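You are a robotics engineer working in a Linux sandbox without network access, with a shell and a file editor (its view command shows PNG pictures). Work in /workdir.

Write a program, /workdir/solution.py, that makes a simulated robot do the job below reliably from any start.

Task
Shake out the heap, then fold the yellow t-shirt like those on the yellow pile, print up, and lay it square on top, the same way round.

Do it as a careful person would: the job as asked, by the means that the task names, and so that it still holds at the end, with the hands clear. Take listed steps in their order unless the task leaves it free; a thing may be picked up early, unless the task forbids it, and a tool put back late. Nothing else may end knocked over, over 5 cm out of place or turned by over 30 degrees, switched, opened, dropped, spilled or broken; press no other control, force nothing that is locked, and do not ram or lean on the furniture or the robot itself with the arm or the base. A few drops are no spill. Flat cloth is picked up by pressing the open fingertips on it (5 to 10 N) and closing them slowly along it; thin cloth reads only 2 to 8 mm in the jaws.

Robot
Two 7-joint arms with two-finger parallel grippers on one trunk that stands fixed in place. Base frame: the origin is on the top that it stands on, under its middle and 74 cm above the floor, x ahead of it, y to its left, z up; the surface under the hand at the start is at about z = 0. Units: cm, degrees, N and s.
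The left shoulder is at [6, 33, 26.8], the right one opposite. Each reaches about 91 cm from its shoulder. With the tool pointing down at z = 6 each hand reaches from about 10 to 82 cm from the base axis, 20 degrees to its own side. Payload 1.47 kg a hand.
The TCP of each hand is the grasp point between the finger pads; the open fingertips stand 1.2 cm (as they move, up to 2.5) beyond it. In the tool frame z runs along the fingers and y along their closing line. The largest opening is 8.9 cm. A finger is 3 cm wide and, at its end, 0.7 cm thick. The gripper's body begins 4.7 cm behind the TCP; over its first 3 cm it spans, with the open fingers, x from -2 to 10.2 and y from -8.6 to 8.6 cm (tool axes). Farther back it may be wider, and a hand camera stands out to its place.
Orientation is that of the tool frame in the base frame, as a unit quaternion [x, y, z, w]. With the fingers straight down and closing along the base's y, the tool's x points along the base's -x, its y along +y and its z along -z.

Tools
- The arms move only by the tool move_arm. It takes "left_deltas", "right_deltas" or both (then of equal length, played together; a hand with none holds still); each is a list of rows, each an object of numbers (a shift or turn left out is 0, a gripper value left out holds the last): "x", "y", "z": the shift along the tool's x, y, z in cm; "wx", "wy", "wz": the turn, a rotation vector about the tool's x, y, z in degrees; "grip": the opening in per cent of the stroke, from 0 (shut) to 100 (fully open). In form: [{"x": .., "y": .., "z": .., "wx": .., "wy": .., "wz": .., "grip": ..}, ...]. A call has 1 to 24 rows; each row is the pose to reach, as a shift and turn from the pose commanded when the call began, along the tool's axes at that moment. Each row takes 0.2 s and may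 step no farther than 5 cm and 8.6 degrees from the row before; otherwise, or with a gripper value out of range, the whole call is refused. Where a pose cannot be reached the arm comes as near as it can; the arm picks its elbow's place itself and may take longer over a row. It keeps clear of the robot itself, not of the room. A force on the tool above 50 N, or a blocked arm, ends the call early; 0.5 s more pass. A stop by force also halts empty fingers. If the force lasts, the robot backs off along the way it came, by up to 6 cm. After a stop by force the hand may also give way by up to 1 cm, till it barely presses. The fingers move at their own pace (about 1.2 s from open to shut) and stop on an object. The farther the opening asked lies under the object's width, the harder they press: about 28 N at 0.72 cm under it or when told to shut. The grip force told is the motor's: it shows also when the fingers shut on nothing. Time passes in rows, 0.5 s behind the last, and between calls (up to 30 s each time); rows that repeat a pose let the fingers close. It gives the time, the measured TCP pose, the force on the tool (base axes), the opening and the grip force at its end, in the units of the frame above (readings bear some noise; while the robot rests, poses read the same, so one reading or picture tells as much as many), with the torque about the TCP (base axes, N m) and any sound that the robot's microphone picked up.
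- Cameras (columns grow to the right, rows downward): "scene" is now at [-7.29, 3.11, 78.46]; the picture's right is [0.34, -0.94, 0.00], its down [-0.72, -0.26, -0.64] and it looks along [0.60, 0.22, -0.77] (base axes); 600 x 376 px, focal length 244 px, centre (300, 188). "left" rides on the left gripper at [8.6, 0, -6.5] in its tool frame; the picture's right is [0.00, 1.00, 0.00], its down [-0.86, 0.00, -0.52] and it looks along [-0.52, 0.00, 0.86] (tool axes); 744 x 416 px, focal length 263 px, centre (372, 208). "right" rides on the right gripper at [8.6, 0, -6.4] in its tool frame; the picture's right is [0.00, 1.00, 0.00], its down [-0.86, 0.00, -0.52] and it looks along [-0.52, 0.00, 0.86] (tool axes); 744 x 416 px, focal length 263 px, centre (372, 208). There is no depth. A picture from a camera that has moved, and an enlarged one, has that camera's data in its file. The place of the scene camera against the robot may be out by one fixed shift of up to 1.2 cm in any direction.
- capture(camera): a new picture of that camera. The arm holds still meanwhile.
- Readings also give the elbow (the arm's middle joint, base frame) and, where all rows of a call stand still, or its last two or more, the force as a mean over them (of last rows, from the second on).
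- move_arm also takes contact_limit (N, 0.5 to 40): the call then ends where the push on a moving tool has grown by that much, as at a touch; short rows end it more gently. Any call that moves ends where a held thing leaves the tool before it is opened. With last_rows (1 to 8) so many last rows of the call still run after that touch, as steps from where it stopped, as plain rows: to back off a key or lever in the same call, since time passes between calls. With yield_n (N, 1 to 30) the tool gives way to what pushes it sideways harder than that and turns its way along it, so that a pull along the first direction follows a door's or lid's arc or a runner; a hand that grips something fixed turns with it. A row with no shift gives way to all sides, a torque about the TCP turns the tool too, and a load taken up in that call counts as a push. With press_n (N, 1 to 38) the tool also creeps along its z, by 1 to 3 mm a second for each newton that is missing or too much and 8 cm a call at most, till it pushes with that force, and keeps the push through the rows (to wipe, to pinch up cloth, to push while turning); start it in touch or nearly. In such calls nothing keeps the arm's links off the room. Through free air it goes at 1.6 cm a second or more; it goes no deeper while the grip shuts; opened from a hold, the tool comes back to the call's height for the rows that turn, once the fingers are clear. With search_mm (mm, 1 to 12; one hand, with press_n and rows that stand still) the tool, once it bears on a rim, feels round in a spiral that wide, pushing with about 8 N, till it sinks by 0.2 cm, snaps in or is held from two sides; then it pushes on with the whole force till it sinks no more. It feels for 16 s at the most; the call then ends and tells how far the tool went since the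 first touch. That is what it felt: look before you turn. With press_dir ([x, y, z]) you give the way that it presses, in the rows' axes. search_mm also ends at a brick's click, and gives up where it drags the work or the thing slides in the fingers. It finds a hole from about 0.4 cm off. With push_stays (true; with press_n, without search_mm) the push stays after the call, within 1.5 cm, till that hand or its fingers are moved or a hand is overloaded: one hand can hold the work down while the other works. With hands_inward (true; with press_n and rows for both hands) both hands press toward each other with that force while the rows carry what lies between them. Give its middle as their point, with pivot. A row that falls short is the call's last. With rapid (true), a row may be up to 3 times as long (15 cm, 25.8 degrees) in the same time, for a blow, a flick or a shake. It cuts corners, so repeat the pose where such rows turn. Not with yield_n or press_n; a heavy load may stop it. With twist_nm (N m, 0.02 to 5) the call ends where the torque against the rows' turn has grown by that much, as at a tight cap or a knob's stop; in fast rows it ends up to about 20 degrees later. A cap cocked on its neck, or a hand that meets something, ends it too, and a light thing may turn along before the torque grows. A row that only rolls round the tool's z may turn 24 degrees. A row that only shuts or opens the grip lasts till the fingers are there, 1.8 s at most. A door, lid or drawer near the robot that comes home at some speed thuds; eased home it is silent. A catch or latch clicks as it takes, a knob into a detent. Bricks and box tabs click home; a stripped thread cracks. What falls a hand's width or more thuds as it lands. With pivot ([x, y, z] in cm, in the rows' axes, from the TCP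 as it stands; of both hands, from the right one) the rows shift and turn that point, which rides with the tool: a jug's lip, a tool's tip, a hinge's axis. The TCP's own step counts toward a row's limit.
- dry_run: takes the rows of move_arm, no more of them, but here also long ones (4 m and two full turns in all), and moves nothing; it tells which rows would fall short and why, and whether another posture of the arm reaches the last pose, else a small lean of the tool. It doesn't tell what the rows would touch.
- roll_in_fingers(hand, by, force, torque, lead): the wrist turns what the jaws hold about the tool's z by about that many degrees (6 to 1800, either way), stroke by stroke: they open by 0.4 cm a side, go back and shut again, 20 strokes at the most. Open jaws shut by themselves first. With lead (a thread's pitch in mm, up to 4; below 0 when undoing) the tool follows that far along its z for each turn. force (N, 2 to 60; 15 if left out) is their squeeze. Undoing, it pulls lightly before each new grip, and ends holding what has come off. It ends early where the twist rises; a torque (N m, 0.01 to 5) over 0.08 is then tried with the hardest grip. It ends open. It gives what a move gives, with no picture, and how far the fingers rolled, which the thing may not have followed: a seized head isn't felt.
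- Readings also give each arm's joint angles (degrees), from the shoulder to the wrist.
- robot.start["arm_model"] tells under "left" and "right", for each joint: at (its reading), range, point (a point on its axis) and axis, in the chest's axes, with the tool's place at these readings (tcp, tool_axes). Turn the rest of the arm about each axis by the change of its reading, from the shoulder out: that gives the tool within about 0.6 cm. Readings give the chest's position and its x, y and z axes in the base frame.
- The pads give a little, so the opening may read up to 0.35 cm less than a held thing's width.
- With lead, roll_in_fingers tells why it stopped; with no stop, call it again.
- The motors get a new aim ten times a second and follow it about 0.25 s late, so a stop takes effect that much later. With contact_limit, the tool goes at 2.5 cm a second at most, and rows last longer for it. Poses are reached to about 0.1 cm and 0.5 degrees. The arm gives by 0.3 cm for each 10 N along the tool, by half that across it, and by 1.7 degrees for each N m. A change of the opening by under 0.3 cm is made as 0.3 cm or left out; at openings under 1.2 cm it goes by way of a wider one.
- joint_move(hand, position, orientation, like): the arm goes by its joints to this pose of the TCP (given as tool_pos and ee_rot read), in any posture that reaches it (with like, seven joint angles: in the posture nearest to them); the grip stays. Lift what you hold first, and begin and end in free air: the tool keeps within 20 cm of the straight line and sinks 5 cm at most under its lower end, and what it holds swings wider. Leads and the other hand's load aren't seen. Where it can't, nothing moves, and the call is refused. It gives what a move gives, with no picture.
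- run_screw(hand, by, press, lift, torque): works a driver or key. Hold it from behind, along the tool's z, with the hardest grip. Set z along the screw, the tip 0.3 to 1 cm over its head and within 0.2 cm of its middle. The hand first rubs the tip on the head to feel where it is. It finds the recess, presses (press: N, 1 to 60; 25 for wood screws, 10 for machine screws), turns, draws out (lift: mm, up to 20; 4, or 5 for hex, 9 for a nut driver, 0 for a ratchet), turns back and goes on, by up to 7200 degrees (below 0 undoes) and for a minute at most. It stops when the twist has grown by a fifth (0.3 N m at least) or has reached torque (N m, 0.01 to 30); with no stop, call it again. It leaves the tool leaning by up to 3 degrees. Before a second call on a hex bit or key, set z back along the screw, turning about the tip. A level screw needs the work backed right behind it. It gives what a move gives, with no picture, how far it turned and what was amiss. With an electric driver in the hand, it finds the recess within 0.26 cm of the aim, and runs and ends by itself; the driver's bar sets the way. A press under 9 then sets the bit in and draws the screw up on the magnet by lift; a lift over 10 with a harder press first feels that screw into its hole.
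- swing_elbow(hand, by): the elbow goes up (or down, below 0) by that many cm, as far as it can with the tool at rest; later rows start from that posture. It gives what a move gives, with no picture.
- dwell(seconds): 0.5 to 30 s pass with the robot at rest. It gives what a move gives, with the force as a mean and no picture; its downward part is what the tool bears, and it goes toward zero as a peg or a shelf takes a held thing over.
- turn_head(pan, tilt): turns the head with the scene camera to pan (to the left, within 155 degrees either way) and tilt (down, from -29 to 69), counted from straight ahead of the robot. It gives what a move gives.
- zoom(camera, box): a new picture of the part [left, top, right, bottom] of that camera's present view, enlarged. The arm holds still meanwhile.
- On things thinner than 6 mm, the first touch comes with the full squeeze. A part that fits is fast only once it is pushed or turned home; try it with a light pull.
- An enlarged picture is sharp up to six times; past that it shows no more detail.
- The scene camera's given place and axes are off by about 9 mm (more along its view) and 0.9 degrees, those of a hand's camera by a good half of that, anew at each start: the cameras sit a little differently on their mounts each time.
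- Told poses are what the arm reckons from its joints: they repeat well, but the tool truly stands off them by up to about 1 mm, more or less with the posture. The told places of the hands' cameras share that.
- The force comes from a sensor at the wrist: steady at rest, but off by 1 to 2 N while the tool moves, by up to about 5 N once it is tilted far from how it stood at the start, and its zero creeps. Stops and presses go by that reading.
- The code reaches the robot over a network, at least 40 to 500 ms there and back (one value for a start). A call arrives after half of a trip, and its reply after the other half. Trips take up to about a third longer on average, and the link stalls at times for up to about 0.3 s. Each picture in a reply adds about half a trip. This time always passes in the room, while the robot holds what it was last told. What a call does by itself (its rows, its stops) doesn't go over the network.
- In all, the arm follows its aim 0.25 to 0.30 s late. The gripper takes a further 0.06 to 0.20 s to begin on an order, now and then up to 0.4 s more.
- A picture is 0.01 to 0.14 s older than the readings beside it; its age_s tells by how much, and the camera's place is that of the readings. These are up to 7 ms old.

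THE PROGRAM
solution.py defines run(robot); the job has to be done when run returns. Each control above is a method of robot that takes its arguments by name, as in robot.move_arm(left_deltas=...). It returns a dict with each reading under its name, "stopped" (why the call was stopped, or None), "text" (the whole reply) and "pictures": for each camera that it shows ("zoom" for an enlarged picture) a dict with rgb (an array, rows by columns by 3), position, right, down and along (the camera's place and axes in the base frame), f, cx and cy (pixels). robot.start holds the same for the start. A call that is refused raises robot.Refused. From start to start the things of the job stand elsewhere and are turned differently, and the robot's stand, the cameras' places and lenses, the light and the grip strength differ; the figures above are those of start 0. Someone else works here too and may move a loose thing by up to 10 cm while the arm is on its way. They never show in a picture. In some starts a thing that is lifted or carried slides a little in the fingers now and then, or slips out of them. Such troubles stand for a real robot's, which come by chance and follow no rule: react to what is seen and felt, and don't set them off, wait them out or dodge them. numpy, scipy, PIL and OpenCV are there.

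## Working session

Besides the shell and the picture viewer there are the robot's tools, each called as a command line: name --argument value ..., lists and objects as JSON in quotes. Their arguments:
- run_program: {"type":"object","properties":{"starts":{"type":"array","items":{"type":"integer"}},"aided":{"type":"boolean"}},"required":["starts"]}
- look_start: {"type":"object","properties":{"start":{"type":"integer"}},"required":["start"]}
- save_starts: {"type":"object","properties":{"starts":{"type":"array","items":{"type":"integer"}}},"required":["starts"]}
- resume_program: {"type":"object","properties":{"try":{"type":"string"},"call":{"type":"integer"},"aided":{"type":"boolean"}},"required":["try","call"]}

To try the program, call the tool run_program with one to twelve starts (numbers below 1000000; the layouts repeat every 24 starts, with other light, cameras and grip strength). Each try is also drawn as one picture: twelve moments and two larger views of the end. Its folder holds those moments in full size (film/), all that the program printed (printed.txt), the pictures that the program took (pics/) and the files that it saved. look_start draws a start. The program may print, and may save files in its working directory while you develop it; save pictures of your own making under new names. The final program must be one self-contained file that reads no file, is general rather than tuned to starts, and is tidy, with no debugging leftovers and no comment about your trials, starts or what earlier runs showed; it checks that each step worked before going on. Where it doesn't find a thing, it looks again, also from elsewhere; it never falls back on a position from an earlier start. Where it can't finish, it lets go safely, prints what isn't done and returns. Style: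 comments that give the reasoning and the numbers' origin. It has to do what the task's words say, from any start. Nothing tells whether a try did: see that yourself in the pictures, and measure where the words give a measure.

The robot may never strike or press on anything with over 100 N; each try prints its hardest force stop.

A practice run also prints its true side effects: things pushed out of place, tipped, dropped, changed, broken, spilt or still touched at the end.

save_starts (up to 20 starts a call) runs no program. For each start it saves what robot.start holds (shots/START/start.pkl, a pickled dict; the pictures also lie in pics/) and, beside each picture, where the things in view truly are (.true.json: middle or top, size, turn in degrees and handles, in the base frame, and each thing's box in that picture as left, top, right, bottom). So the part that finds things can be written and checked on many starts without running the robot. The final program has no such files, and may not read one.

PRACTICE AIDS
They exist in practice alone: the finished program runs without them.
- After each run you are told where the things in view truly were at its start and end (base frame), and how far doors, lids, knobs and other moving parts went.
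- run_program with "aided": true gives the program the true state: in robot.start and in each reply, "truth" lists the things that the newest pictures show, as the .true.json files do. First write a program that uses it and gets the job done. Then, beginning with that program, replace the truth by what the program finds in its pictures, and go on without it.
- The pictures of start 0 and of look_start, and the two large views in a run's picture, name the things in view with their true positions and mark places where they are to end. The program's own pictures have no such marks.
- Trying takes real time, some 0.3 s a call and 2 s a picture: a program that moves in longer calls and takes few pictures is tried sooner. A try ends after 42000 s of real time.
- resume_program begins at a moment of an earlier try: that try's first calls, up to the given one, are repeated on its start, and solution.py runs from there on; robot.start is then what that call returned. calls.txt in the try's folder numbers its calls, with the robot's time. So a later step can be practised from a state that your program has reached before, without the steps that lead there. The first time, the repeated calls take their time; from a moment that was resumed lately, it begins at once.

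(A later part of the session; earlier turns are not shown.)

```bash
cd /workdir && grep -v "pic\|realign" runs/014_start5/log.txt | sed 's/ j \[[^]]*\]//g; s/ el [0-9]*//g' | cut -c1-210 | sed -n '1,200p'
```

```text
layout 5 {'route': 'hem', 'flip': False, 'lifts': (8.0, 12.0), 'carry_fold_end': False}
room 0.0 [-7.0, -78.0] [73.0, 42.0]
[1 t=2.9 r=9] move {'rapid': True} L 10 [29.0, 33.0, 32.0, -0.1, 0.1, -0.0] w 8.9 F [0.2, -0.4, 0.0] c 7.5 R 10 [28.9, -33.0, 32.0, -0.1, 0.1, -0.0] w 8.9 F [-0.2, -0.1, 0.2] c 7.5 
>> survey
[4 t=5.8 r=18] turn {'pan': -115, 'tilt': 58} 
[6 t=7.8 r=24] turn {'pan': -55, 'tilt': 58} 
[8 t=9.8 r=28] turn {'pan': 0, 'tilt': 58} 
>> measure_packet
>> look_down
[10 t=12.3 r=35] move {'rapid': True} R 4 [35.5, -64.1, 35.0, -40.0, 0.2, -0.2] w 8.9 F [-0.1, 0.2, -0.1] c 6.7 
<< measure_packet [32.7, -60.4] 15.5 18.4 21.3 0.9 cpu 0.1
pile truth [{'name': 'folded yellow t-shirt', 'centre': [32.6, -60.4, 3.1], 'size': [18.9, 22.9, 2.1], 'yaw': -74.0, 'tilt': 0, 'foot_top_z': [2.1, 4.2]}, {'name': 'folded yellow t-shirt', 'centre': [33.5, -60.
places [(2.2, -180, [38.0, -1.0]), (2.2, -165, [39.0, 6.0]), (1.5, -150, [38.0, 9.0]), (-4.0, -135, [40.0, 1.0]), (-4.6, -120, [36.0, 7.0]), (2.4, -105, [41.0, 6.0]), (1.3, -90, [42.0, 7.0]), (1.2, -75, [36.0, 
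[12 t=22.3 r=65] move {'rapid': True} R 4 [29.0, -33.0, 31.9, 0.1, 0.1, 0.2] w 8.9 F [-0.1, -0.1, -0.1] c 7.5 
>> lay_flat
>> look
>> shake_out
>> look_down
[15 t=24.8 r=71] move {'rapid': True} L 3 [50.5, 15.7, 27.9, -20.1, 0.0, -0.0] w 8.9 F [-0.2, -0.3, -0.1] c 7.8 
>> take
[17 t=26.8 r=77] move {'rapid': True} L 3 [55.1, 17.2, 11.9, -62.1, 0.1, 0.2] w 8.9 F [0.1, 0.1, -0.1] c 6.6 
[19 t=28.5 r=88] move  L 4 [55.2, 17.0, 3.4, -62.7, 0.1, -0.2] w 4.0 F [-0.3, 0.1, 0.8] c 7.1 
[20 t=29.7 r=114] move {'press_n': 7} L 3 [55.2, 17.0, 3.1, -62.7, 0.2, -0.4] w 4.1 F [-1.3, 0.3, 4.8] c 7.2 
[21 t=31.8 r=204] move {'press_n': 7} L 1 [55.4, 17.0, 3.0, -62.4, 0.3, -0.0] w 0.3 F [-0.1, 0.6, 6.6] c 7.1 
>> trail
[22 t=33.9 r=288] move {'rapid': True} L 7 [50.8, -1.4, 65.6, -82.0, 39.2, -30.4] w 0.3 F [0.1, -0.5, -0.1] c 5.0 
[23 t=37.2 r=375] move {'rapid': True} L 8 [50.9, -1.5, 66.0, -82.1, 39.8, -30.6] w 0.3 F [-0.8, 0.0, 0.4] c 4.9 
[24 t=38.6 r=409] move {'rapid': True} L 3 [53.4, -17.3, 56.8, -91.2, 34.3, -36.1] w 0.3 F [-0.3, -0.3, 0.0] c 3.3 
[25 t=42.7 r=518] move  L 16 [44.7, 34.0, 11.9, -43.1, 0.1, -0.1] w 0.3 F [0.1, -0.2, -0.1] c 7.8 
>> look
[28 t=45.2 r=572] move  L 7 [44.7, 33.9, 21.0, -43.1, 0.2, -0.2] w 4.0 F [0.0, 0.0, 0.1] c 7.8 
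[29 t=46.5 r=575] move {'rapid': True} L 3 [29.0, 33.0, 32.0, 0.1, 0.5, 0.3] w 4.0 F [-0.3, 0.0, 0.1] c 7.6 
>> take
[30 t=48.4 r=580] move {'rapid': True} R 5 [51.5, -6.0, 11.9, -0.0, -0.1, -0.3] w 8.9 F [-0.2, 0.0, -0.3] c 7.5 
[32 t=50.0 r=592] move  R 4 [51.1, -5.3, 3.3, -0.0, 0.1, 0.0] w 4.0 F [-0.6, -0.3, 0.1] c 7.7 
[33 t=51.4 r=616] move {'press_n': 7} R 3 [51.2, -5.3, 2.6, 0.0, 0.3, 0.3] w 4.0 F [-0.9, -0.6, 3.6] c 7.7 
[34 t=57.0 r=762] move {'press_n': 7} R 1 [51.3, -5.1, 2.7, 0.2, 0.3, 0.6] w 0.4 F [-1.2, 1.4, 6.6] c 7.8 
>> trail
[35 t=59.0 r=818] move {'rapid': True} R 6 [50.8, 0.8, 65.8, 6.1, 35.8, 26.4] w 0.4 F [-0.7, 0.7, 0.3] c 2.8 
[36 t=62.6 r=901] move {'rapid': True} R 8 [50.8, 0.5, 65.8, 5.8, 36.2, 26.7] w 0.4 F [-0.2, 0.1, -0.5] c 3.1 
[37 t=64.0 r=935] move {'rapid': True} R 3 [53.5, 16.2, 56.8, 15.0, 34.5, 35.9] w 0.4 F [-0.1, 0.3, -0.2] c 3.8 
[38 t=67.9 r=1025] move  R 16 [44.9, -35.0, 12.0, -33.6, 0.2, 0.3] w 0.4 F [-0.1, -0.2, 0.0] c 7.8 
>> look
>> spread_plan
<< spread_plan [[61.6, 7.0, 2.6, -105.5, 2.7, 9.6], [59.5, 11.4, 3.4, -113.7, 4.0, 9.2]] [[44.9, -35.0, 12.0, -33.6, 0.2, 0.3], [35.5, -30.4, 3.4, -41.8, 0.0, 0.0]] cpu 0.6
>> take
[41 t=71.5 r=1147] move {'rapid': True} L 6 [61.6, 7.0, 12.2, -105.2, 2.8, 9.6] w 4.0 F [-0.5, -0.2, -0.2] c 4.2 
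[43 t=74.0 r=1249] move  L 4 [60.4, 6.6, 3.2, -105.7, 2.8, 9.6] w 4.0 F [-0.2, 0.1, -0.1] c 4.3 
[44 t=75.3 r=1299] move {'press_n': 7} L 3 [60.5, 6.7, 2.8, -105.8, 2.3, 9.3] w 4.0 F [-1.8, 0.2, 7.4] c 4.0 
[45 t=77.0 r=1357] move {'press_n': 7} L 1 [60.5, 6.7, 2.9, -105.8, 2.9, 9.1] w 0.2 F [-1.0, -1.0, 5.5] c 4.1 
>> spread
[46 t=79.1 r=1437] move {'rapid': True} L 7 [44.5, 17.9, 48.3, -113.8, 3.7, 9.3] w 0.2 F [-0.2, -0.3, -0.8] c 6.9 R 7 [22.1, -20.4, 48.6, -41.7, 0.2, -0.3] w 0.4 F [-0.1, 0.2, -0.4] c 7.7 
[47 t=79.9 r=1468] move  L 1 [44.9, 19.1, 48.7, -113.8, 3.8, 9.2] w 0.2 F [-0.7, -0.7, -0.1] c 6.7 R 1 [21.4, -21.5, 48.6, -42.1, -0.3, 0.4] w 0.4 F [-0.2, 0.5, 0.2] c 7.5 
[48 t=80.8 r=1499] move  L 1 [45.6, 20.1, 48.6, -113.7, 4.3, 9.2] w 0.2 F [-1.0, -1.1, -0.2] c 6.9 R 1 [21.0, -22.7, 48.5, -41.9, 0.1, -0.0] w 0.4 F [0.5, 1.0, -0.3] c 7.5 
[49 t=83.2 r=1576] move {'rapid': True} L 8 [45.4, 20.0, 48.6, -113.7, 4.0, 9.2] w 0.2 F [-0.8, -1.3, -0.5] c 6.9 R 8 [20.9, -22.5, 48.7, -41.5, 0.1, -0.0] w 0.4 F [0.2, 0.9, -0.4] c 7.4 
[50 t=85.5 r=1649] move {'rapid': True} L 4 [28.6, 29.8, 38.6, -113.7, 3.8, 9.2] w 0.2 F [-0.5, -0.9, -0.4] c 7.7 R 4 [4.1, -12.6, 38.7, -41.9, 0.1, -0.0] w 0.4 F [0.6, 1.0, -0.4] c 3.8 
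[51 t=89.1 r=1779] move  L 12 [59.7, 11.7, 3.4, -113.7, 3.7, 9.2] w 0.2 F [-0.8, -1.0, -0.1] c 3.5 R 12 [35.1, -30.7, 3.3, -41.8, -0.3, -0.1] w 0.4 F [0.1, 1.3, 0.2] c 4.9 
[52 t=91.4 r=1845] move  L 7 [59.8, 11.7, 12.6, -113.7, 4.1, 9.1] w 4.0 F [-0.3, -0.1, 0.1] c 2.7 R 7 [35.0, -30.8, 12.3, -41.8, -0.0, -0.1] w 4.0 F [-0.2, -0.1, -0.3] c 6.4 
[53 t=93.8 r=1853] move {'rapid': True} L 8 [28.9, 33.0, 31.8, 0.1, 0.6, -0.3] w 4.0 F [-0.3, 0.4, 0.3] c 7.6 R 8 [29.1, -33.1, 32.0, 0.0, -0.7, -0.0] w 4.0 F [0.2, -0.2, 0.2] c 7.5 
>> look
>> by_sleeves
>> spread_plan
<< spread_plan [[61.3, 9.1, 2.6, -107.6, 3.0, 9.5], [35.7, 31.6, 3.4, -64.9, -4.2, 9.1]] [[16.0, -5.0, 2.6, -82.4, 0.0, 0.0], [14.3, -5.6, 3.4, -39.7, 0.0, 0.0]] cpu 1.0
>> take
[56 t=98.0 r=1872] join {'like': [27, 33, 0, 90, -12, 59, -75]} L 0 [61.3, 9.0, 12.0, -107.7, 3.0, 9.5] w 4.0 F [-0.3, -0.4, 0.6] c 2.7 
[57 t=102.2 r=1887] join {'like': [70, -25, 0, 160, 0, 45, 153]} R 0 [16.0, -5.0, 12.0, -82.5, -0.2, -0.0] w 4.0 F [-0.2, 0.1, -0.1] c 6.0 
[60 t=104.0 r=1908] move  L 4 [60.8, 8.8, 3.4, -107.5, 2.9, 10.0] w 4.0 F [-0.1, -0.2, 0.5] c 3.6 R 4 [17.1, -4.3, 3.3, -82.5, 0.1, 0.1] w 4.0 F [-0.3, -0.1, -0.1] c 4.1 
[61 t=105.3 r=1957] move {'press_n': 7} L 3 [60.8, 8.9, 2.8, -107.6, 2.9, 9.7] w 4.0 F [-1.5, -0.3, 5.6] c 3.6 R 3 [17.1, -4.2, 2.6, -82.5, 0.4, 0.3] w 4.0 F [0.0, -1.0, 4.7] c 4.1 
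[62 t=111.0 r=2238] move {'press_n': 7} L 1 [60.9, 8.8, 2.8, -107.7, 3.0, 9.3] w 0.3 F [-1.8, -0.2, 7.3] c 3.6 R 1 [17.2, -4.1, 2.7, -82.3, 0.3, 0.2] w 0.4 F [2.3, 0.1, 6.1] c 4.1 
>> spread
[63 t=113.7 r=2345] move {'rapid': True} L 6 [49.9, 23.1, 48.2, -65.0, 0.6, 8.6] w 0.3 F [-0.2, 0.0, -0.6] c 4.2 R 6 [28.5, -13.9, 48.3, -40.0, -0.0, -0.1] w 0.4 F [-0.2, 0.2, -0.3] c 7.4 
[64 t=115.3 r=2403] move  L 1 [50.6, 24.5, 48.6, -64.6, 0.5, 7.9] w 0.3 F [-0.5, -0.6, -0.5] c 3.7 R 1 [27.9, -14.9, 48.6, -39.5, -0.1, 0.0] w 0.4 F [0.3, 0.9, -0.2] c 7.6 
[65 t=116.2 r=2433] move  L 1 [51.2, 25.4, 48.6, -64.9, 1.0, 7.8] w 0.3 F [-1.5, -2.2, -0.2] c 3.7 R 1 [27.3, -15.9, 48.6, -39.5, -0.1, 0.0] w 0.4 F [1.3, 2.4, -0.4] c 7.6 
[66 t=117.8 r=2502] move {'rapid': True} L 4 [51.0, 25.0, 48.6, -65.0, 0.5, 8.0] w 0.3 F [-0.8, -1.2, -0.4] c 3.6 R 4 [27.6, -15.6, 48.6, -39.9, 0.1, -0.1] w 0.4 F [0.8, 1.4, -0.4] c 7.4 
[67 t=119.7 r=2579] move {'rapid': True} L 4 [67.8, 15.2, 38.5, -64.8, 19.6, 1.5] w 0.3 F [-1.0, -1.6, -0.1] c 1.7 R 4 [44.5, -25.2, 38.7, -39.6, 0.1, 0.1] w 0.4 F [0.7, 1.4, -0.4] c 7.6 
[70 t=123.3 r=2730] move  L 13 [36.7, 33.4, 3.6, -65.0, -4.2, 9.1] w 0.3 F [-0.5, -1.1, -0.1] c 6.7 R 13 [13.3, -7.2, 3.4, -39.7, -0.1, -0.2] w 0.4 F [0.7, 1.5, 0.0] c 2.9 
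[71 t=126.2 r=2778] move  L 7 [36.7, 33.4, 12.5, -65.0, -4.2, 9.1] w 4.0 F [-0.2, 0.0, -0.1] c 7.8 R 7 [13.3, -7.1, 12.3, -39.7, -0.2, -0.2] w 4.0 F [0.1, 0.0, -0.1] c 4.5 
[72 t=128.2 r=2784] join {'like': [0, -50, 0, 141, 0, 89, 0]} L 0 [29.0, 33.0, 32.0, 0.0, 0.1, 0.0] w 4.0 F [0.0, 0.1, 0.1] c 7.6 
[73 t=131.4 r=2793] join {'like': [0, -50, 0, 141, 0, 89, 0]} R 0 [29.0, -33.0, 32.0, 0.1, -0.1, -0.0] w 4.0 F [0.0, 0.0, -0.2] c 7.6 
>> look
   BODY [51.5, -3.9] 151.3 strays [7.8, 6.2] print 0 ready False
>> by_hem
>> flat_plan
<< flat_plan [[57.3, 9.1, 2.6, 106.3, 0.0, 0.0], [63.5, 3.6, 3.4, 120.4, 0.0, 0.0]] [[43.6, -15.5, 2.6, 16.3, 0.0, 0.0], [56.6, -22.0, 3.4, 30.4, 0.0, 0.0]] cpu 0.8
>> take
[76 t=134.7 r=2805] move {'rapid': True} L 6 [57.3, 9.1, 11.9, 106.5, 0.2, 0.0] w 4.0 F [0.2, 0.1, 0.1] c 4.3 R 6 [43.8, -15.4, 12.0, 16.2, 0.1, 0.1] w 4.0 F [0.0, 0.2, 0.1] c 7.7 
[79 t=136.5 r=2822] move  L 4 [56.8, 8.8, 3.4, 106.5, 0.2, 0.0] w 4.0 F [-0.2, -0.2, 0.1] c 5.6 R 4 [43.6, -15.2, 3.3, 16.2, 0.1, 0.1] w 4.0 F [-0.4, 0.1, 0.0] c 7.9 
[80 t=137.8 r=2868] move {'press_n': 7} L 3 [56.8, 8.8, 2.7, 106.4, 0.1, -0.1] w 4.0 F [-0.5, 0.8, 4.1] c 5.7 R 3 [43.7, -15.2, 2.6, 16.3, 0.1, 0.2] w 4.0 F [-1.4, -0.2, 5.0] c 7.8 
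[81 t=143.5 r=3077] move {'press_n': 7} L 1 [56.8, 8.6, 2.7, 106.0, 0.0, -0.3] w 0.3 F [-1.3, -0.3, 7.7] c 5.6 R 1 [43.8, -15.1, 2.7, 16.3, 0.5, -0.0] w 0.4 F [-0.9, 0.5, 7.6] c 7.8 
>> spread
[82 t=145.8 r=3148] move {'rapid': True} L 7 [43.6, 8.8, 56.4, 120.8, 12.7, -7.5] w 0.3 F [-0.3, -0.2, 0.1] c 3.7 R 7 [36.9, -16.8, 56.5, 30.3, -0.5, 0.1] w 0.4 F [-0.2, 0.1, -0.1] c 3.0 
[83 t=146.6 r=3174] move  L 1 [43.8, 9.6, 56.8, 120.3, 12.5, -8.1] w 0.3 F [-0.3, -1.0, -0.4] c 3.6 R 1 [36.6, -17.4, 56.8, 30.9, -0.0, -0.4] w 0.4 F [-0.1, 1.1, -0.3] c 3.0 
[84 t=148.9 r=3244] move {'rapid': True} L 4 [21.0, 15.6, 46.7, 120.4, -0.1, -0.2] w 0.3 F [0.0, -0.7, -0.2] c 7.6 R 4 [13.9, -11.2, 46.9, 30.1, 0.2, 0.4] w 0.4 F [0.1, 0.7, -0.4] c 7.6 
[87 t=153.6 r=3404] move  L 14 [63.6, 4.3, 3.6, 120.4, -0.0, -0.3] w 0.3 F [-0.5, -1.1, 0.0] c 2.5 R 14 [56.3, -22.9, 3.4, 30.5, -0.1, -0.0] w 0.4 F [0.1, 1.3, -0.1] c 7.6 
[88 t=156.5 r=3462] move  L 7 [63.6, 4.2, 12.4, 120.3, -0.2, -0.3] w 4.0 F [-0.1, 0.0, 0.0] c 2.3 R 7 [56.2, -22.8, 12.2, 30.6, 0.0, 0.0] w 4.0 F [-0.3, -0.1, 0.1] c 7.6 
[89 t=159.7 r=3474] move {'rapid': True} L 8 [28.8, 32.8, 32.0, 0.3, 0.2, 0.2] w 4.0 F [0.2, -0.2, -0.3] c 7.6 R 8 [29.1, -32.9, 32.2, -0.2, -0.1, -0.3] w 4.0 F [-0.3, -0.2, -0.1] c 7.5 
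>> look
   BODY [62.9, -10.7] 165.9 strays [1.7, 5.9] print 0 ready True
FLAT [62.9, -10.7] 165.9
>> fold_once
>> take
[92 t=162.9 r=3488] move {'rapid': True} L 8 [25.5, 8.3, 12.0, -14.1, 0.0, -0.0] w 4.0 F [0.0, -0.3, 0.2] c 7.3 R 8 [62.8, -2.0, 12.0, 150.9, -0.2, 0.3] w 4.0 F [0.0, -0.1, -0.1] c 3.4 
[95 t=165.6 r=3527] move  L 4 [26.1, 8.3, 3.6, -14.1, 0.1, -0.1] w 4.0 F [0.0, 0.0, 0.1] c 6.0 R 4 [63.4, -2.2, 3.7, 150.9, -0.1, -0.3] w 4.0 F [-0.2, 0.0, 0.0] c 2.9 
[96 t=166.9 r=3564] move {'press_n': 7} L 3 [26.0, 8.3, 2.8, -14.1, -0.0, -0.1] w 4.0 F [-0.1, -0.2, 0.3] c 6.0 R 3 [63.4, -2.2, 2.8, 150.9, 0.1, -0.3] w 4.0 F [-0.4, -0.1, 1.5] c 2.9 
[97 t=168.2 r=3612] move {'press_n': 7} L 3 [26.2, 8.2, 2.6, -14.1, 0.2, -0.3] w 4.1 F [-1.7, 1.4, 10.2] c 6.0 R 3 [63.4, -2.1, 2.7, 150.9, 0.1, -0.1] w 4.0 F [-1.3, -1.0, 6.1] c 2.8 
[98 t=170.1 r=3696] move {'press_n': 7} L 6 [25.4, 6.4, 2.7, -14.0, 0.4, -0.2] w 0.4 F [0.9, 0.4, 5.2] c 6.3 R 6 [63.3, -4.0, 2.8, 151.2, 0.4, 0.2] w 0.3 F [-0.6, 1.4, 6.5] c 3.0 
[99 t=172.6 r=3790] move  L 5 [21.3, -6.9, 14.3, -14.3, -0.4, -0.1] w 0.4 F [1.3, -0.2, -0.1] c 3.0 R 5 [61.0, -14.0, 10.2, 150.7, -0.3, -0.3] w 0.3 F [-1.4, 0.2, -0.2] c 5.3 
[104 t=176.3 r=3934] move  L 7 [25.4, 7.6, 3.7, -14.3, -0.4, -0.1] w 0.4 F [0.5, -0.3, 0.2] c 6.2 R 7 [63.8, -3.4, 3.6, 150.7, -0.2, -0.2] w 0.3 F [-0.1, 0.5, 0.9] c 2.5 
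[109 t=179.0 r=4024] move  L 7 [25.3, 7.5, 12.6, -14.3, 0.2, -0.0] w 2.7 F [-0.1, 0.2, -0.3] c 7.1 R 7 [63.6, -3.5, 12.5, 150.7, -0.2, -0.2] w 2.7 F [-0.3, 0.0, -0.5] c 2.6 
[110 t=182.2 r=4035] move {'rapid': True} L 8 [29.1, 32.9, 32.1, -0.1, -0.3, 0.3] w 2.7 F [0.2, 0.1, 0.1] c 7.6 R 8 [29.2, -33.0, 31.9, 0.1, -0.0, 0.1] w 2.7 F [0.1, 0.2, 0.0] c 7.7 
>> look
   SIDES [62.7, -10.0] 164.0 [-15.8, -16.6, -16.5, -19.4, -17.3] [8.3, 8.7, 8.8, 9.1, 8.6]
>> fold_once
>> take
[113 t=186.2 r=4052] move {'rapid': True} L 10 [22.2, -8.0, 12.1, -195.9, -0.0, -0.1] w 2.7 F [0.0, 0.3, 0.3] c 4.0 R 10 [58.3, -17.4, 12.0, 163.8, 0.2, 0.1] w 2.7 F [-0.4, -0.1, 0.1] c 7.5 
[116 t=188.8 r=4088] move  L 4 [22.5, -7.4, 3.6, -195.9, -0.1, -0.1] w 4.0 F [0.2, -0.1, 0.2] c 4.8 R 4 [59.0, -16.8, 3.6, 164.3, -0.0, -0.3] w 4.0 F [-0.4, 0.0, 0.0] c 6.8 
[117 t=190.1 r=4116] move {'press_n': 7} L 3 [22.4, -7.5, 2.7, -195.9, -0.0, -0.1] w 4.0 F [0.3, 0.2, 1.2] c 4.6 R 3 [59.0, -16.8, 2.8, 164.3, -0.0, -0.3] w 4.0 F [0.0, -0.2, 1.3] c 6.8 
[118 t=191.4 r=4161] move {'press_n': 7} L 3 [22.4, -7.6, 2.6, -195.9, 0.1, -0.1] w 4.0 F [-0.9, 1.8, 8.1] c 4.5 R 3 [59.0, -16.8, 2.7, 164.3, 0.2, -0.3] w 4.0 F [-1.1, -0.7, 6.7] c 6.8 
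[119 t=193.3 r=4231] move {'press_n': 7} L 6 [22.7, -5.8, 2.7, -196.0, 0.3, -0.2] w 0.4 F [0.1, -1.9, 6.5] c 5.1 R 6 [59.9, -15.1, 2.8, 164.1, 0.3, -0.2] w 0.5 F [-1.5, -1.8, 6.9] c 6.0 
[120 t=195.9 r=4378] move  L 5 [26.2, 8.3, 14.2, -196.1, -0.2, 0.0] w 0.4 F [0.7, -0.3, -0.1] c 7.9 R 5 [62.6, -5.5, 10.1, 164.1, -0.5, -0.1] w 0.5 F [-1.0, 0.3, 0.0] c 3.0 
[125 t=198.7 r=4479] move  L 7 [22.2, -6.4, 3.4, -196.1, -0.2, 0.3] w 0.4 F [0.4, 0.0, 0.6] c 4.7 R 7 [59.8, -16.0, 3.5, 163.7, 0.2, 0.1] w 0.5 F [-0.7, 0.1, 0.3] c 6.1 
[130 t=202.4 r=4559] move  L 7 [22.2, -6.4, 12.4, -196.0, -0.2, 0.0] w 2.6 F [0.2, 0.1, 0.0] c 4.1 R 7 [59.8, -16.0, 12.4, 163.7, 0.1, -0.1] w 2.7 F [-0.3, 0.0, 0.2] c 6.0 
[131 t=206.0 r=4573] move {'rapid': True} L 10 [28.9, 33.0, 32.1, -0.0, 0.2, 0.0] w 2.6 F [0.1, -0.1, 0.3] c 7.6 R 10 [29.0, -33.1, 32.0, 0.1, -0.1, 0.1] w 2.7 F [-0.3, 0.0, 0.1] c 7.4 
>> look
   SIDES [62.8, -9.9] 164.3 [-8.4, -8.6, -8.8, -9.0, -9.2] [8.3, 8.6, 8.5, 9.3, 9.4]
>> fold_once
   need 1.9
>> take
   need 1.7
[134 t=209.4 r=4588] move {'rapid': True} L 11 [43.8, 2.3, 11.9, 74.2, -2.9, -9.4] w 2.6 F [0.4, 0.2, 0.1] c 7.6 R 11 [40.3, -10.3, 12.2, -105.7, 2.9, 9.5] w 2.7 F [-0.3, 0.0, 0.0] c 7.9 
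[137 t=211.3 r=4607] move  L 4 [44.4, 2.4, 3.6, 74.6, -2.8, -9.5] w 4.0 F [0.5, 0.0, 0.4] c 7.7 R 4 [40.9, -10.4, 3.5, -105.6, 2.5, 10.0] w 4.0 F [-0.2, 0.0, 0.2] c 4.8 
[138 t=212.6 r=4647] move {'press_n': 7} L 3 [44.4, 2.2, 3.0, 74.6, -2.7, -9.5] w 4.0 F [0.2, 0.4, 4.3] c 7.6 R 3 [41.0, -10.2, 3.0, -105.8, 2.8, 9.9] w 4.0 F [-1.4, -1.2, 6.6] c 4.4 
[139 t=214.4 r=4732] move {'press_n': 7} L 6 [42.7, 2.8, 3.0, 74.7, -2.1, -9.8] w 0.6 F [2.3, -0.5, 6.9] c 7.7 R 6 [39.2, -9.8, 3.1, -105.8, 3.0, 9.7] w 0.6 F [1.4, -0.3, 5.8] c 4.0 
[140 t=216.7 r=4892] move  L 8 [19.8, 9.7, 24.0, 74.2, -3.0, -9.7] w 0.6 F [0.3, -0.4, 0.5] c 6.6 R 8 [16.0, -3.9, 23.8, -105.2, 2.4, 9.7] w 0.6 F [-0.5, 0.5, -0.2] c 7.4 
[145 t=221.1 r=5069] move  L 11 [43.4, 2.9, 4.4, 74.3, -2.9, -9.5] w 0.6 F [0.5, 0.2, 0.6] c 7.8 R 11 [39.7, -10.3, 4.5, -105.9, 2.6, 9.6] w 0.6 F [-0.4, 0.2, 0.6] c 5.2 
[150 t=224.7 r=5174] move  L 7 [43.5, 2.9, 13.3, 74.3, -2.8, -9.4] w 2.7 F [0.2, 0.0, 0.3] c 7.8 R 7 [39.8, -10.3, 13.5, -105.9, 2.6, 9.6] w 2.7 F [-0.2, 0.2, 0.3] c 7.8 
[151 t=226.9 r=5183] move {'rapid': True} L 7 [29.0, 33.1, 31.9, -0.1, 0.2, -0.3] w 2.7 F [0.0, 0.2, 0.4] c 7.7 R 7 [29.0, -33.1, 31.9, 0.0, 0.2, 0.3] w 2.7 F [-0.1, 0.2, -0.1] c 7.5 
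>> look
>> look_down
[154 t=229.6 r=5195] move {'rapid': True} R 4 [35.6, 3.9, 32.1, 59.9, -0.1, -0.2] w 2.7 F [0.0, 0.3, 0.1] c 7.7 
PACKET [32.1, -1.6] 167.0 21.2 22.6 0.9 {'name': 'yellow t-shirt', 'centre': [33.1, -1.7, 1.3], 'corners': [[25.6, 10.7, 1.0], [20.4, -8.5, 1.6], [40.1, -12.9, 1.3], [44.9, 4.2, 1.5]], 'top_z': 3.2, 'own_corner
>> stack
>> take
[156 t=231.9 r=5204] move {'rapid': True} R 3 [23.3, 0.4, 12.0, 77.3, -0.3, -0.1] w 2.7 F [-0.1, 0.2, 0.1] c 7.8 
[158 t=233.6 r=5222] move  R 4 [23.3, 0.4, 4.2, 76.8, 0.2, -0.3] w 5.8 F [-0.2, 0.0, 0.2] c 7.6 
[159 t=234.8 r=5261] move {'press_n': 7} R 3 [23.3, 0.4, 3.3, 76.8, 0.3, -0.2] w 5.8 F [0.1, 0.1, 0.7] c 7.7 
[160 t=236.1 r=5303] move {'press_n': 7} R 3 [23.4, 0.4, 3.0, 76.8, 0.6, -0.2] w 5.8 F [-0.5, -0.6, 3.9] c 7.6 
[161 t=238.5 r=5408] move {'press_n': 7} R 6 [26.1, -0.1, 3.2, 77.0, 0.5, 0.3] w 0.3 F [-1.9, 1.2, 7.6] c 7.6 
[162 t=241.0 r=5484] move  R 9 [39.9, -3.5, 27.7, 76.9, -0.3, 0.0] w 0.2 F [-0.5, -0.2, -0.1] c 7.5 
[166 t=245.8 r=5593] move {'rapid': True} R 17 [18.8, -64.1, 28.4, -74.5, -0.0, -0.4] w 0.2 F [0.1, 0.2, -0.4] c 3.9 
[168 t=248.0 r=5649] turn {'pan': -80.0, 'tilt': 58} 
[171 t=251.9 r=5757] move  R 13 [39.2, -58.6, 7.7, -74.3, -0.3, 0.0] w 0.2 F [-0.5, -0.1, 0.3] c 7.8 
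[173 t=253.4 r=5804] turn {'pan': -60.0, 'tilt': 58} 
[176 t=255.8 r=5880] move  R 7 [39.2, -58.7, 16.8, -74.3, -0.2, -0.0] w 5.8 F [0.1, 0.2, 0.6] c 7.6 
>> look_down
[177 t=257.3 r=5885] move {'rapid': True} R 3 [37.1, -64.3, 36.7, -40.2, 0.4, -0.0] w 5.8 F [0.1, -0.2, 0.1] c 6.4 
END {'name': 'yellow t-shirt', 'centre': [24.5, -53.6, 4.4], 'corners': [[33.6, -39.2, 1.2], [14.2, -40.6, 1.3], [19.9, -64.1, 2.5], [37.6, -57.8, 5.0]], 'top_z': 10.5, 'own_corners': [[30.5, -38.4, 0.7], [18.6
NEEDS 1.7 [1.7, 1.9, 2.1, 2.6, 2.7, 2.9]
```

```bash
cd /workdir && for d in runs/014_start*; do echo == $d; grep -h "RECOVER\|REFUSED\|STOPPED\|Error\|^Trouble\|solution.Trouble" $d/log.txt | sed 's/ j \[[^]]*\]//g' | cut -c1-330; grep "^>> \(shake_out\|by_\|stand\|fold\|stack\)" $d/log.txt | tr '\n' ' ' | sed 's/>> //g'; echo; done; cat work/t21.py work/t25.py; grep -A14 ">> stack" runs/014_start1/log.txt | grep -v pic | cut -c1-250;  grep -A32 ">> stack" runs/014_start1/log.txt | grep -v pic | tail -12 | cut -c1-250
```

```text
== runs/014_start0
shake_out by_sleeves by_diagonal by_sleeves fold_once fold_once fold_once stack 
== runs/014_start1
shake_out by_sleeves by_hem fold_once fold_once fold_once stack 
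== runs/014_start12
REFUSED joint_move Trouble('joint_move was refused: it found no way there; nothing moved')
   RECOVER joint_move was refused: it found no way there; nothing moved
shake_out by_sleeves 
== runs/014_start13
[114 t=232.0 r=5320] move {'rapid': True} L 8 [12.4, 7.7, 20.4, -90.6, 0.2, -0.0] w 0.0 F [-0.5, 0.3, 0.3] el 1 c 6.3 R 8 [24.4, -15.5, 20.3, 14.2, -9.5, -2.7] w 0.2 F [0.1, 0.0, -0.6] el 0 c 7.7 STOPPED stopped in row 3 (left hand): the held thing left the tool; the commanded pose is now the measured one
   RECOVER a move was stopped: stopped in row 3 (left hand): the held thing left the tool; the commanded pose is now the measured one
    if self.arms.last['clock'] > 150: raise RuntimeError('too long')
RuntimeError: too long
shake_out by_diagonal by_sleeves by_hem by_hem 
== runs/014_start15
    if self.arms.last['clock'] > 255: raise RuntimeError('too long')
RuntimeError: too long
shake_out shake_out by_sleeves by_hem 
== runs/014_start17
REFUSED joint_move Trouble('joint_move was refused: it found no way there; nothing moved')
shake_out by_sleeves by_sleeves by_diagonal by_sleeves stand_up by_hem fold_once fold_once fold_once 
== runs/014_start18
    if self.arms.last['clock'] > 150: raise RuntimeError('too long')
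RuntimeError: too long
shake_out by_sleeves by_sleeves by_diagonal 
== runs/014_start22
    if self.arms.last['clock'] > 150: raise RuntimeError('too long')
RuntimeError: too long
shake_out shake_out by_diagonal 
== runs/014_start3
    if self.arms.last['clock'] > 150: raise RuntimeError('too long')
RuntimeError: too long
shake_out by_sleeves 
== runs/014_start4
    if self.arms.last['clock'] > 150: raise RuntimeError('too long')
RuntimeError: too long
shake_out shake_out 
== runs/014_start5
shake_out by_sleeves by_hem fold_once fold_once fold_once stack 
== runs/014_start8
[192 t=302.6 r=6996] join {'like': [147, -50, 0, 151, -5, 99, 69]} R 0 [3.2, -18.3, 25.2, 95.2, 6.4, -11.6] w 0.5 F [-0.2, 0.1, -0.7] el 1 c 1.1 STOPPED stopped (right hand): the arm was blocked; the commanded pose is now the measured one
shake_out by_sleeves by_sleeves stand_up by_hem fold_once fold_once fold_once stack 
"""trail states with the chosen tip; args run starts"""
exec(open('/workdir/work/view.py').read())
r=int(sys.argv[1]); ims=[];L=[]; only=list(map(int,sys.argv[2:]))
for d in runs(r):
    if only and start_of(d) not in only: continue
    log=open(d+'/log.txt').read(); room=room_of(d)
    for f in sorted(glob.glob(d+'/p*shake_out-look_zoom.pkl')):
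        p=load(f); pa=patches(p,room,0.5)[0]
        m=re.search(r'\[%d\] pic.*\n(?:.*\n)*?   realign (\[.*?\]) '%p['call'],log)
        ims.append(plan_view(pa,None,30,5,[eval(m.group(1))] if m else [])); L.append(f'{start_of(d)}:{p["call"]}')
sheet(ims,'work/a.png',6,None,L)
"""collects head-camera states with the hands off the cloth"""
exec(open('/workdir/work/view.py').read())
S=[]
for r in map(int,sys.argv[1:]):
  for d in runs(r):
    try: room=room_of(d)
    except: continue
    for f in sorted(glob.glob(d+'/p*look_zoom.pkl')):
        p=load(f); R=p['reading']
        if min(R[h+'_tool_pos'][2] for h in HANDS)<25 or 'yellow t-shirt' not in p['truth']: continue
        pa=patches(p,room,0.5)
        if pa and pa[0].area>300: S.append((f'{r}:{start_of(d)}:{p["call"]}',f,d))
pickle.dump(S,open('work/states.pkl','wb')); print(len(S))
>> stack
   need 1.9
>> take
[166 t=269.9 r=5962] move {'rapid': True} R 6 [30.6, -9.9, 12.0, 175.4, 0.2, -0.4] w 2.6 F [0.0, 0.0, 0.4] el 0 c 7.8 j [39, -16, 4, 153, 1, 43, -133] 
   realign [30.7, -9.9] [-1.8, -0.5] 1.0
[168 t=272.0 r=5975] move  R 4 [28.8, -10.4, 4.3, 175.5, -0.2, -0.1] w 7.6 F [0.5, 0.5, 0.5] el 0 c 6.4 j [39, -5, 6, 159, 1, 26, -132] 
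[169 t=273.4 r=6006] move {'press_n': 7} R 3 [28.8, -10.4, 3.4, 175.4, -0.2, -0.1] w 7.6 F [-0.1, -0.1, 0.3] el 0 c 6.3 j [39, -3, 6, 159, 1, 24, -132] 
[170 t=274.8 r=6041] move {'press_n': 7} R 3 [28.9, -10.4, 2.7, 175.4, -0.2, 0.0] w 7.6 F [0.1, -0.3, 2.3] el 0 c 6.3 j [39, -1, 6, 159, 1, 22, -132] 
[171 t=276.2 r=6080] move {'press_n': 7} R 3 [28.8, -10.3, 2.5, 175.2, -0.1, 0.6] w 7.6 F [-0.1, 0.3, 4.1] el 0 c 6.0 j [39, -1, 6, 160, 2, 21, -132] 
[172 t=279.1 r=6179] move {'press_n': 7} R 6 [29.4, -6.5, 3.2, 175.2, 0.1, 0.3] w 0.6 F [-2.0, -4.2, 19.1] el 0 c 7.0 j [41, 2, 8, 153, 0, 24, -126] 
[173 t=282.4 r=6276] move  R 8 [30.1, 5.8, 25.6, 175.1, -0.4, -0.2] w 0.5 F [0.2, 0.0, -0.4] el 0 c 7.7 j [44, -3, 13, 116, 1, 68, -118] 
[172 t=279.1 r=6179] move {'press_n': 7} R 6 [29.4, -6.5, 3.2, 175.2, 0.1, 0.3] w 0.6 F [-2.0, -4.2, 19.1] el 0 c 7.0 j [41, 2, 8, 153, 0, 24, -126] 
[173 t=282.4 r=6276] move  R 8 [30.1, 5.8, 25.6, 175.1, -0.4, -0.2] w 0.5 F [0.2, 0.0, -0.4] el 0 c 7.7 j [44, -3, 13, 116, 1, 68, -118] 
   need 0.2
[177 t=285.8 r=6373] join {'like': [93, -45, 0, 120, 0, 120, -93]} R 0 [5.1, -18.1, 42.0, 186.7, 0.8, -14.9] w 0.5 F [-0.3, 0.0, -0.2] el 0 c 2.6 j [92, -45, 1, 120, 0, 120, -94] 
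[178 t=287.6 r=6423] join {'like': [136, -45, 0, 120, 0, 120, -64]} R 0 [-4.8, -22.6, 41.9, 200.2, 10.5, -10.6] w 0.5 F [0.1, 0.0, 0.1] el 1 c 2.4 j [133, -45, 2, 120, 1, 120, -66] 
[179 t=289.6 r=6477] join {'like': [156, -2, 16, 113, 0, 69, -41]} R 0 [-40.3, -26.3, 26.3, 212.0, 0.4, -0.0] w 0.5 F [-0.2, 0.1, -0.8] el 0 c 7.3 j [150, -2, 22, 113, 0, 69, -41] 
[181 t=292.9 r=6561] turn {'pan': -140.0, 'tilt': 58} 
[184 t=296.8 r=6685] move  R 11 [-30.2, -42.6, 7.8, 212.4, -0.4, 0.1] w 0.5 F [-0.6, 1.0, 2.4] el 0 c 5.1 j [157, -3, 39, 148, 3, 34, -20] 
[186 t=298.8 r=6757] turn {'pan': -120.0, 'tilt': 58} 
[189 t=301.9 r=6856] move  R 7 [-30.1, -42.6, 16.7, 212.2, -0.3, 0.2] w 7.6 F [0.1, -0.3, 0.3] el 0 c 5.7 j [155, -18, 39, 142, 14, 53, -28] 
>> look_down
[190 t=303.3 r=6868] move {'rapid': True} R 3 [-38.7, -38.4, 36.8, 180.2, 0.1, -0.3] w 7.6 F [-0.3, 0.4, 1.4] el 0 c 5.6 j [141, -7, 42, 100, 5, 86, 3] 
```

```bash
cd /workdir && cat work/t22.py work/t23.py work/t24.py | cut -c1-260; cat work/sheet.py
```

```text
exec(open('/workdir/work/view.py').read())
out=[]
for r in (10,11,14):
  for d in runs(r):
    log=open(d+'/log.txt').read()
    try: room=room_of(d)
    except: continue
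    for f in sorted(glob.glob(d+'/p*_zoom.pkl')):
        p=load(f); R=p['reading']
        hs=[h for h in HANDS if 0.1<R[h+'_gripper_width']<2.2 and R[h+'_tool_pos'][2]<16]
        if len(hs)!=1 or 'yellow t-shirt' not in p['truth'] or not re.search('shake|trail|far',f): continue
        h=hs[0]; tcp=np.array(R[h+'_tool_pos']); t=p['truth']['yellow t-shirt'][0]
        pa=patches(p,room,0.5)
        if not pa: continue
        pa=pa[0]; tip=pa.farthest(lambda q: norm(q-tcp[:2]))
        m=re.search(r'\[%d\] pic.*\n(?:.*\n)*?   realign (\[.*?\]) (\[.*?\])'%p['call'],log)
        sh=np.array(eval(m.group(2))) if m else np.zeros(2)
        C=np.array(t['own_corners']+[t['neck']]); N='HHSSN'
        a=norm(C-(tcp-[0,0,2])); b=norm(C[:,:2]-(tip+sh))
        out.append((norm(tip+sh-tcp[:2]),f"{r}:{start_of(d)}:{p['call']} z{tcp[2]:.0f} raw {norm(tip-tcp[:2]):.1f} held {N[a.argmin()]}{a.min():.0f} far {N[b.argmin()]}{b.min():.0f} share {pa.inward(tip,3.)[1]:.2f} {pa.inward(tip,7.)[1]:.2f}"))
out.sort()
for i in range(0,len(out),2): print('  |  '.join(f'{l:.1f} {s}' for l,s in out[i:i+2]))
exec(open('/workdir/work/view.py').read())
d='/workdir/runs/014_start8'; room=room_of(d); print(room.angle,room.low,room.high)
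j=np.array([102,-58,2,154,-2,96,8.]); B=balls_of(RIGHT,j)
g=room.gaps(B)-RADII; print('wall',g.round(1)); print('mast',(post_gap(B,vec(0,0),2.5,90)-RADII).round(1)); print('own',(post_gap(B,SHOULDER[RIGHT],6,33)-RADII).round(1)); print(B[g.argmin()])
for r in (10,11,14):
  print([ (start_of(x),)+(lambda m:(m.angle,m.high[0],m.low[1]))(room_of(x)) for x in runs(r) if start_of(x) in (8,1,3,4,12,15)])
exec(open('/workdir/work/view.py').read())
def show(m): return f'{m.angle:6.1f} {m.high[0]:3.0f} {m.low[1]:4.0f}'
for d in runs(14)+[x for x in runs(11) if start_of(x) not in map(start_of,runs(14))]:
    P=[load(f) for f in sorted(glob.glob(d+'/p*.pkl')) if re.search('_(left|right|scene).pkl',f)]
    hand=[p for p in P if 'scene' not in p['file'] and p['position'][2]>25]
    sv=[p for p in P if 'survey' in p['file']]
    st=list(pickle.load(open(f'/workdir/shots/{start_of(d)}/start.pkl','rb'))['pictures'].values())
    print(start_of(d),'start',show(room_of(d)),'| hands',len(hand),show(find_room(hand+st[1:])),'| allhand',show(find_room([p for p in P if 'scene' not in p['file']])),'| survey',show(find_room(sv+st)),'| scene',show(find_room([p for p in sv if 'scene' in p['f
import sys, cv2, numpy as np
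def sheet(files, out, cols=3, w=None, labels=None):
    ims=[]
    for i,f in enumerate(files):
        im=cv2.imread(f) if isinstance(f,str) else f.copy()
        if w: im=cv2.resize(im,(w,int(im.shape[0]*w/im.shape[1])),interpolation=cv2.INTER_AREA)
        if labels: cv2.putText(im,str(labels[i]),(4,16),cv2.FONT_HERSHEY_SIMPLEX,0.55,(0,0,255),2)
        ims.append(im)
    H=max(i.shape[0] for i in ims); W=max(i.shape[1] for i in ims)
    rows=(len(ims)+cols-1)//cols
    S=np.zeros((rows*H,cols*W,3),np.uint8)
    for k,im in enumerate(ims):
        r,c=divmod(k,cols); S[r*H:r*H+im.shape[0],c*W:c*W+im.shape[1]]=im
    cv2.imwrite(out,S)

def topview(p, x0,x1,y0,y1, s=5, z=0):
    """top view: up = +x, left = +y"""
    xs=np.arange(x1,x0,-1/s); ys=np.arange(y1,y0,-1/s)
    X,Y=np.meshgrid(xs,ys,indexing='ij')
    P=np.stack([X,Y,np.full_like(X,z)],-1)-np.array(p['position'])
    d=P@np.array(p['along']); 
    u=p['cx']+p['f']*(P@np.array(p['right']))/np.maximum(d,1e-3); v=p['cy']+p['f']*(P@np.array(p['down']))/np.maximum(d,1e-3)
    im=cv2.remap(np.ascontiguousarray(p['rgb'][...,::-1]),u.astype('f')-.5,v.astype('f')-.5,cv2.INTER_LINEAR)
    H,W=p['rgb'].shape[:2]
    w=np.clip(np.minimum(np.minimum(u,W-u),np.minimum(v,H-v)),0,None)*(d>0)
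    return im,w
def grid(im,x0,x1,y0,y1,s,step=10):
    im=im.copy()
    for x in range(int(np.ceil(x0/step))*step,int(x1),step):
        r=int((x1-x)*s); cv2.line(im,(0,r),(im.shape[1],r),(255,255,0) if x==0 else (90,90,90),1); cv2.putText(im,str(x),(0,r),0,0.4,(0,255,255),1)
    for y in range(int(np.ceil(y0/step))*step,int(y1),step):
        c=int((y1-y)*s); cv2.line(im,(c,0),(c,im.shape[0]),(255,255,0) if y==0 else (90,90,90),1); cv2.putText(im,str(y),(c,12),0,0.4,(0,255,255),1)
    return im
```

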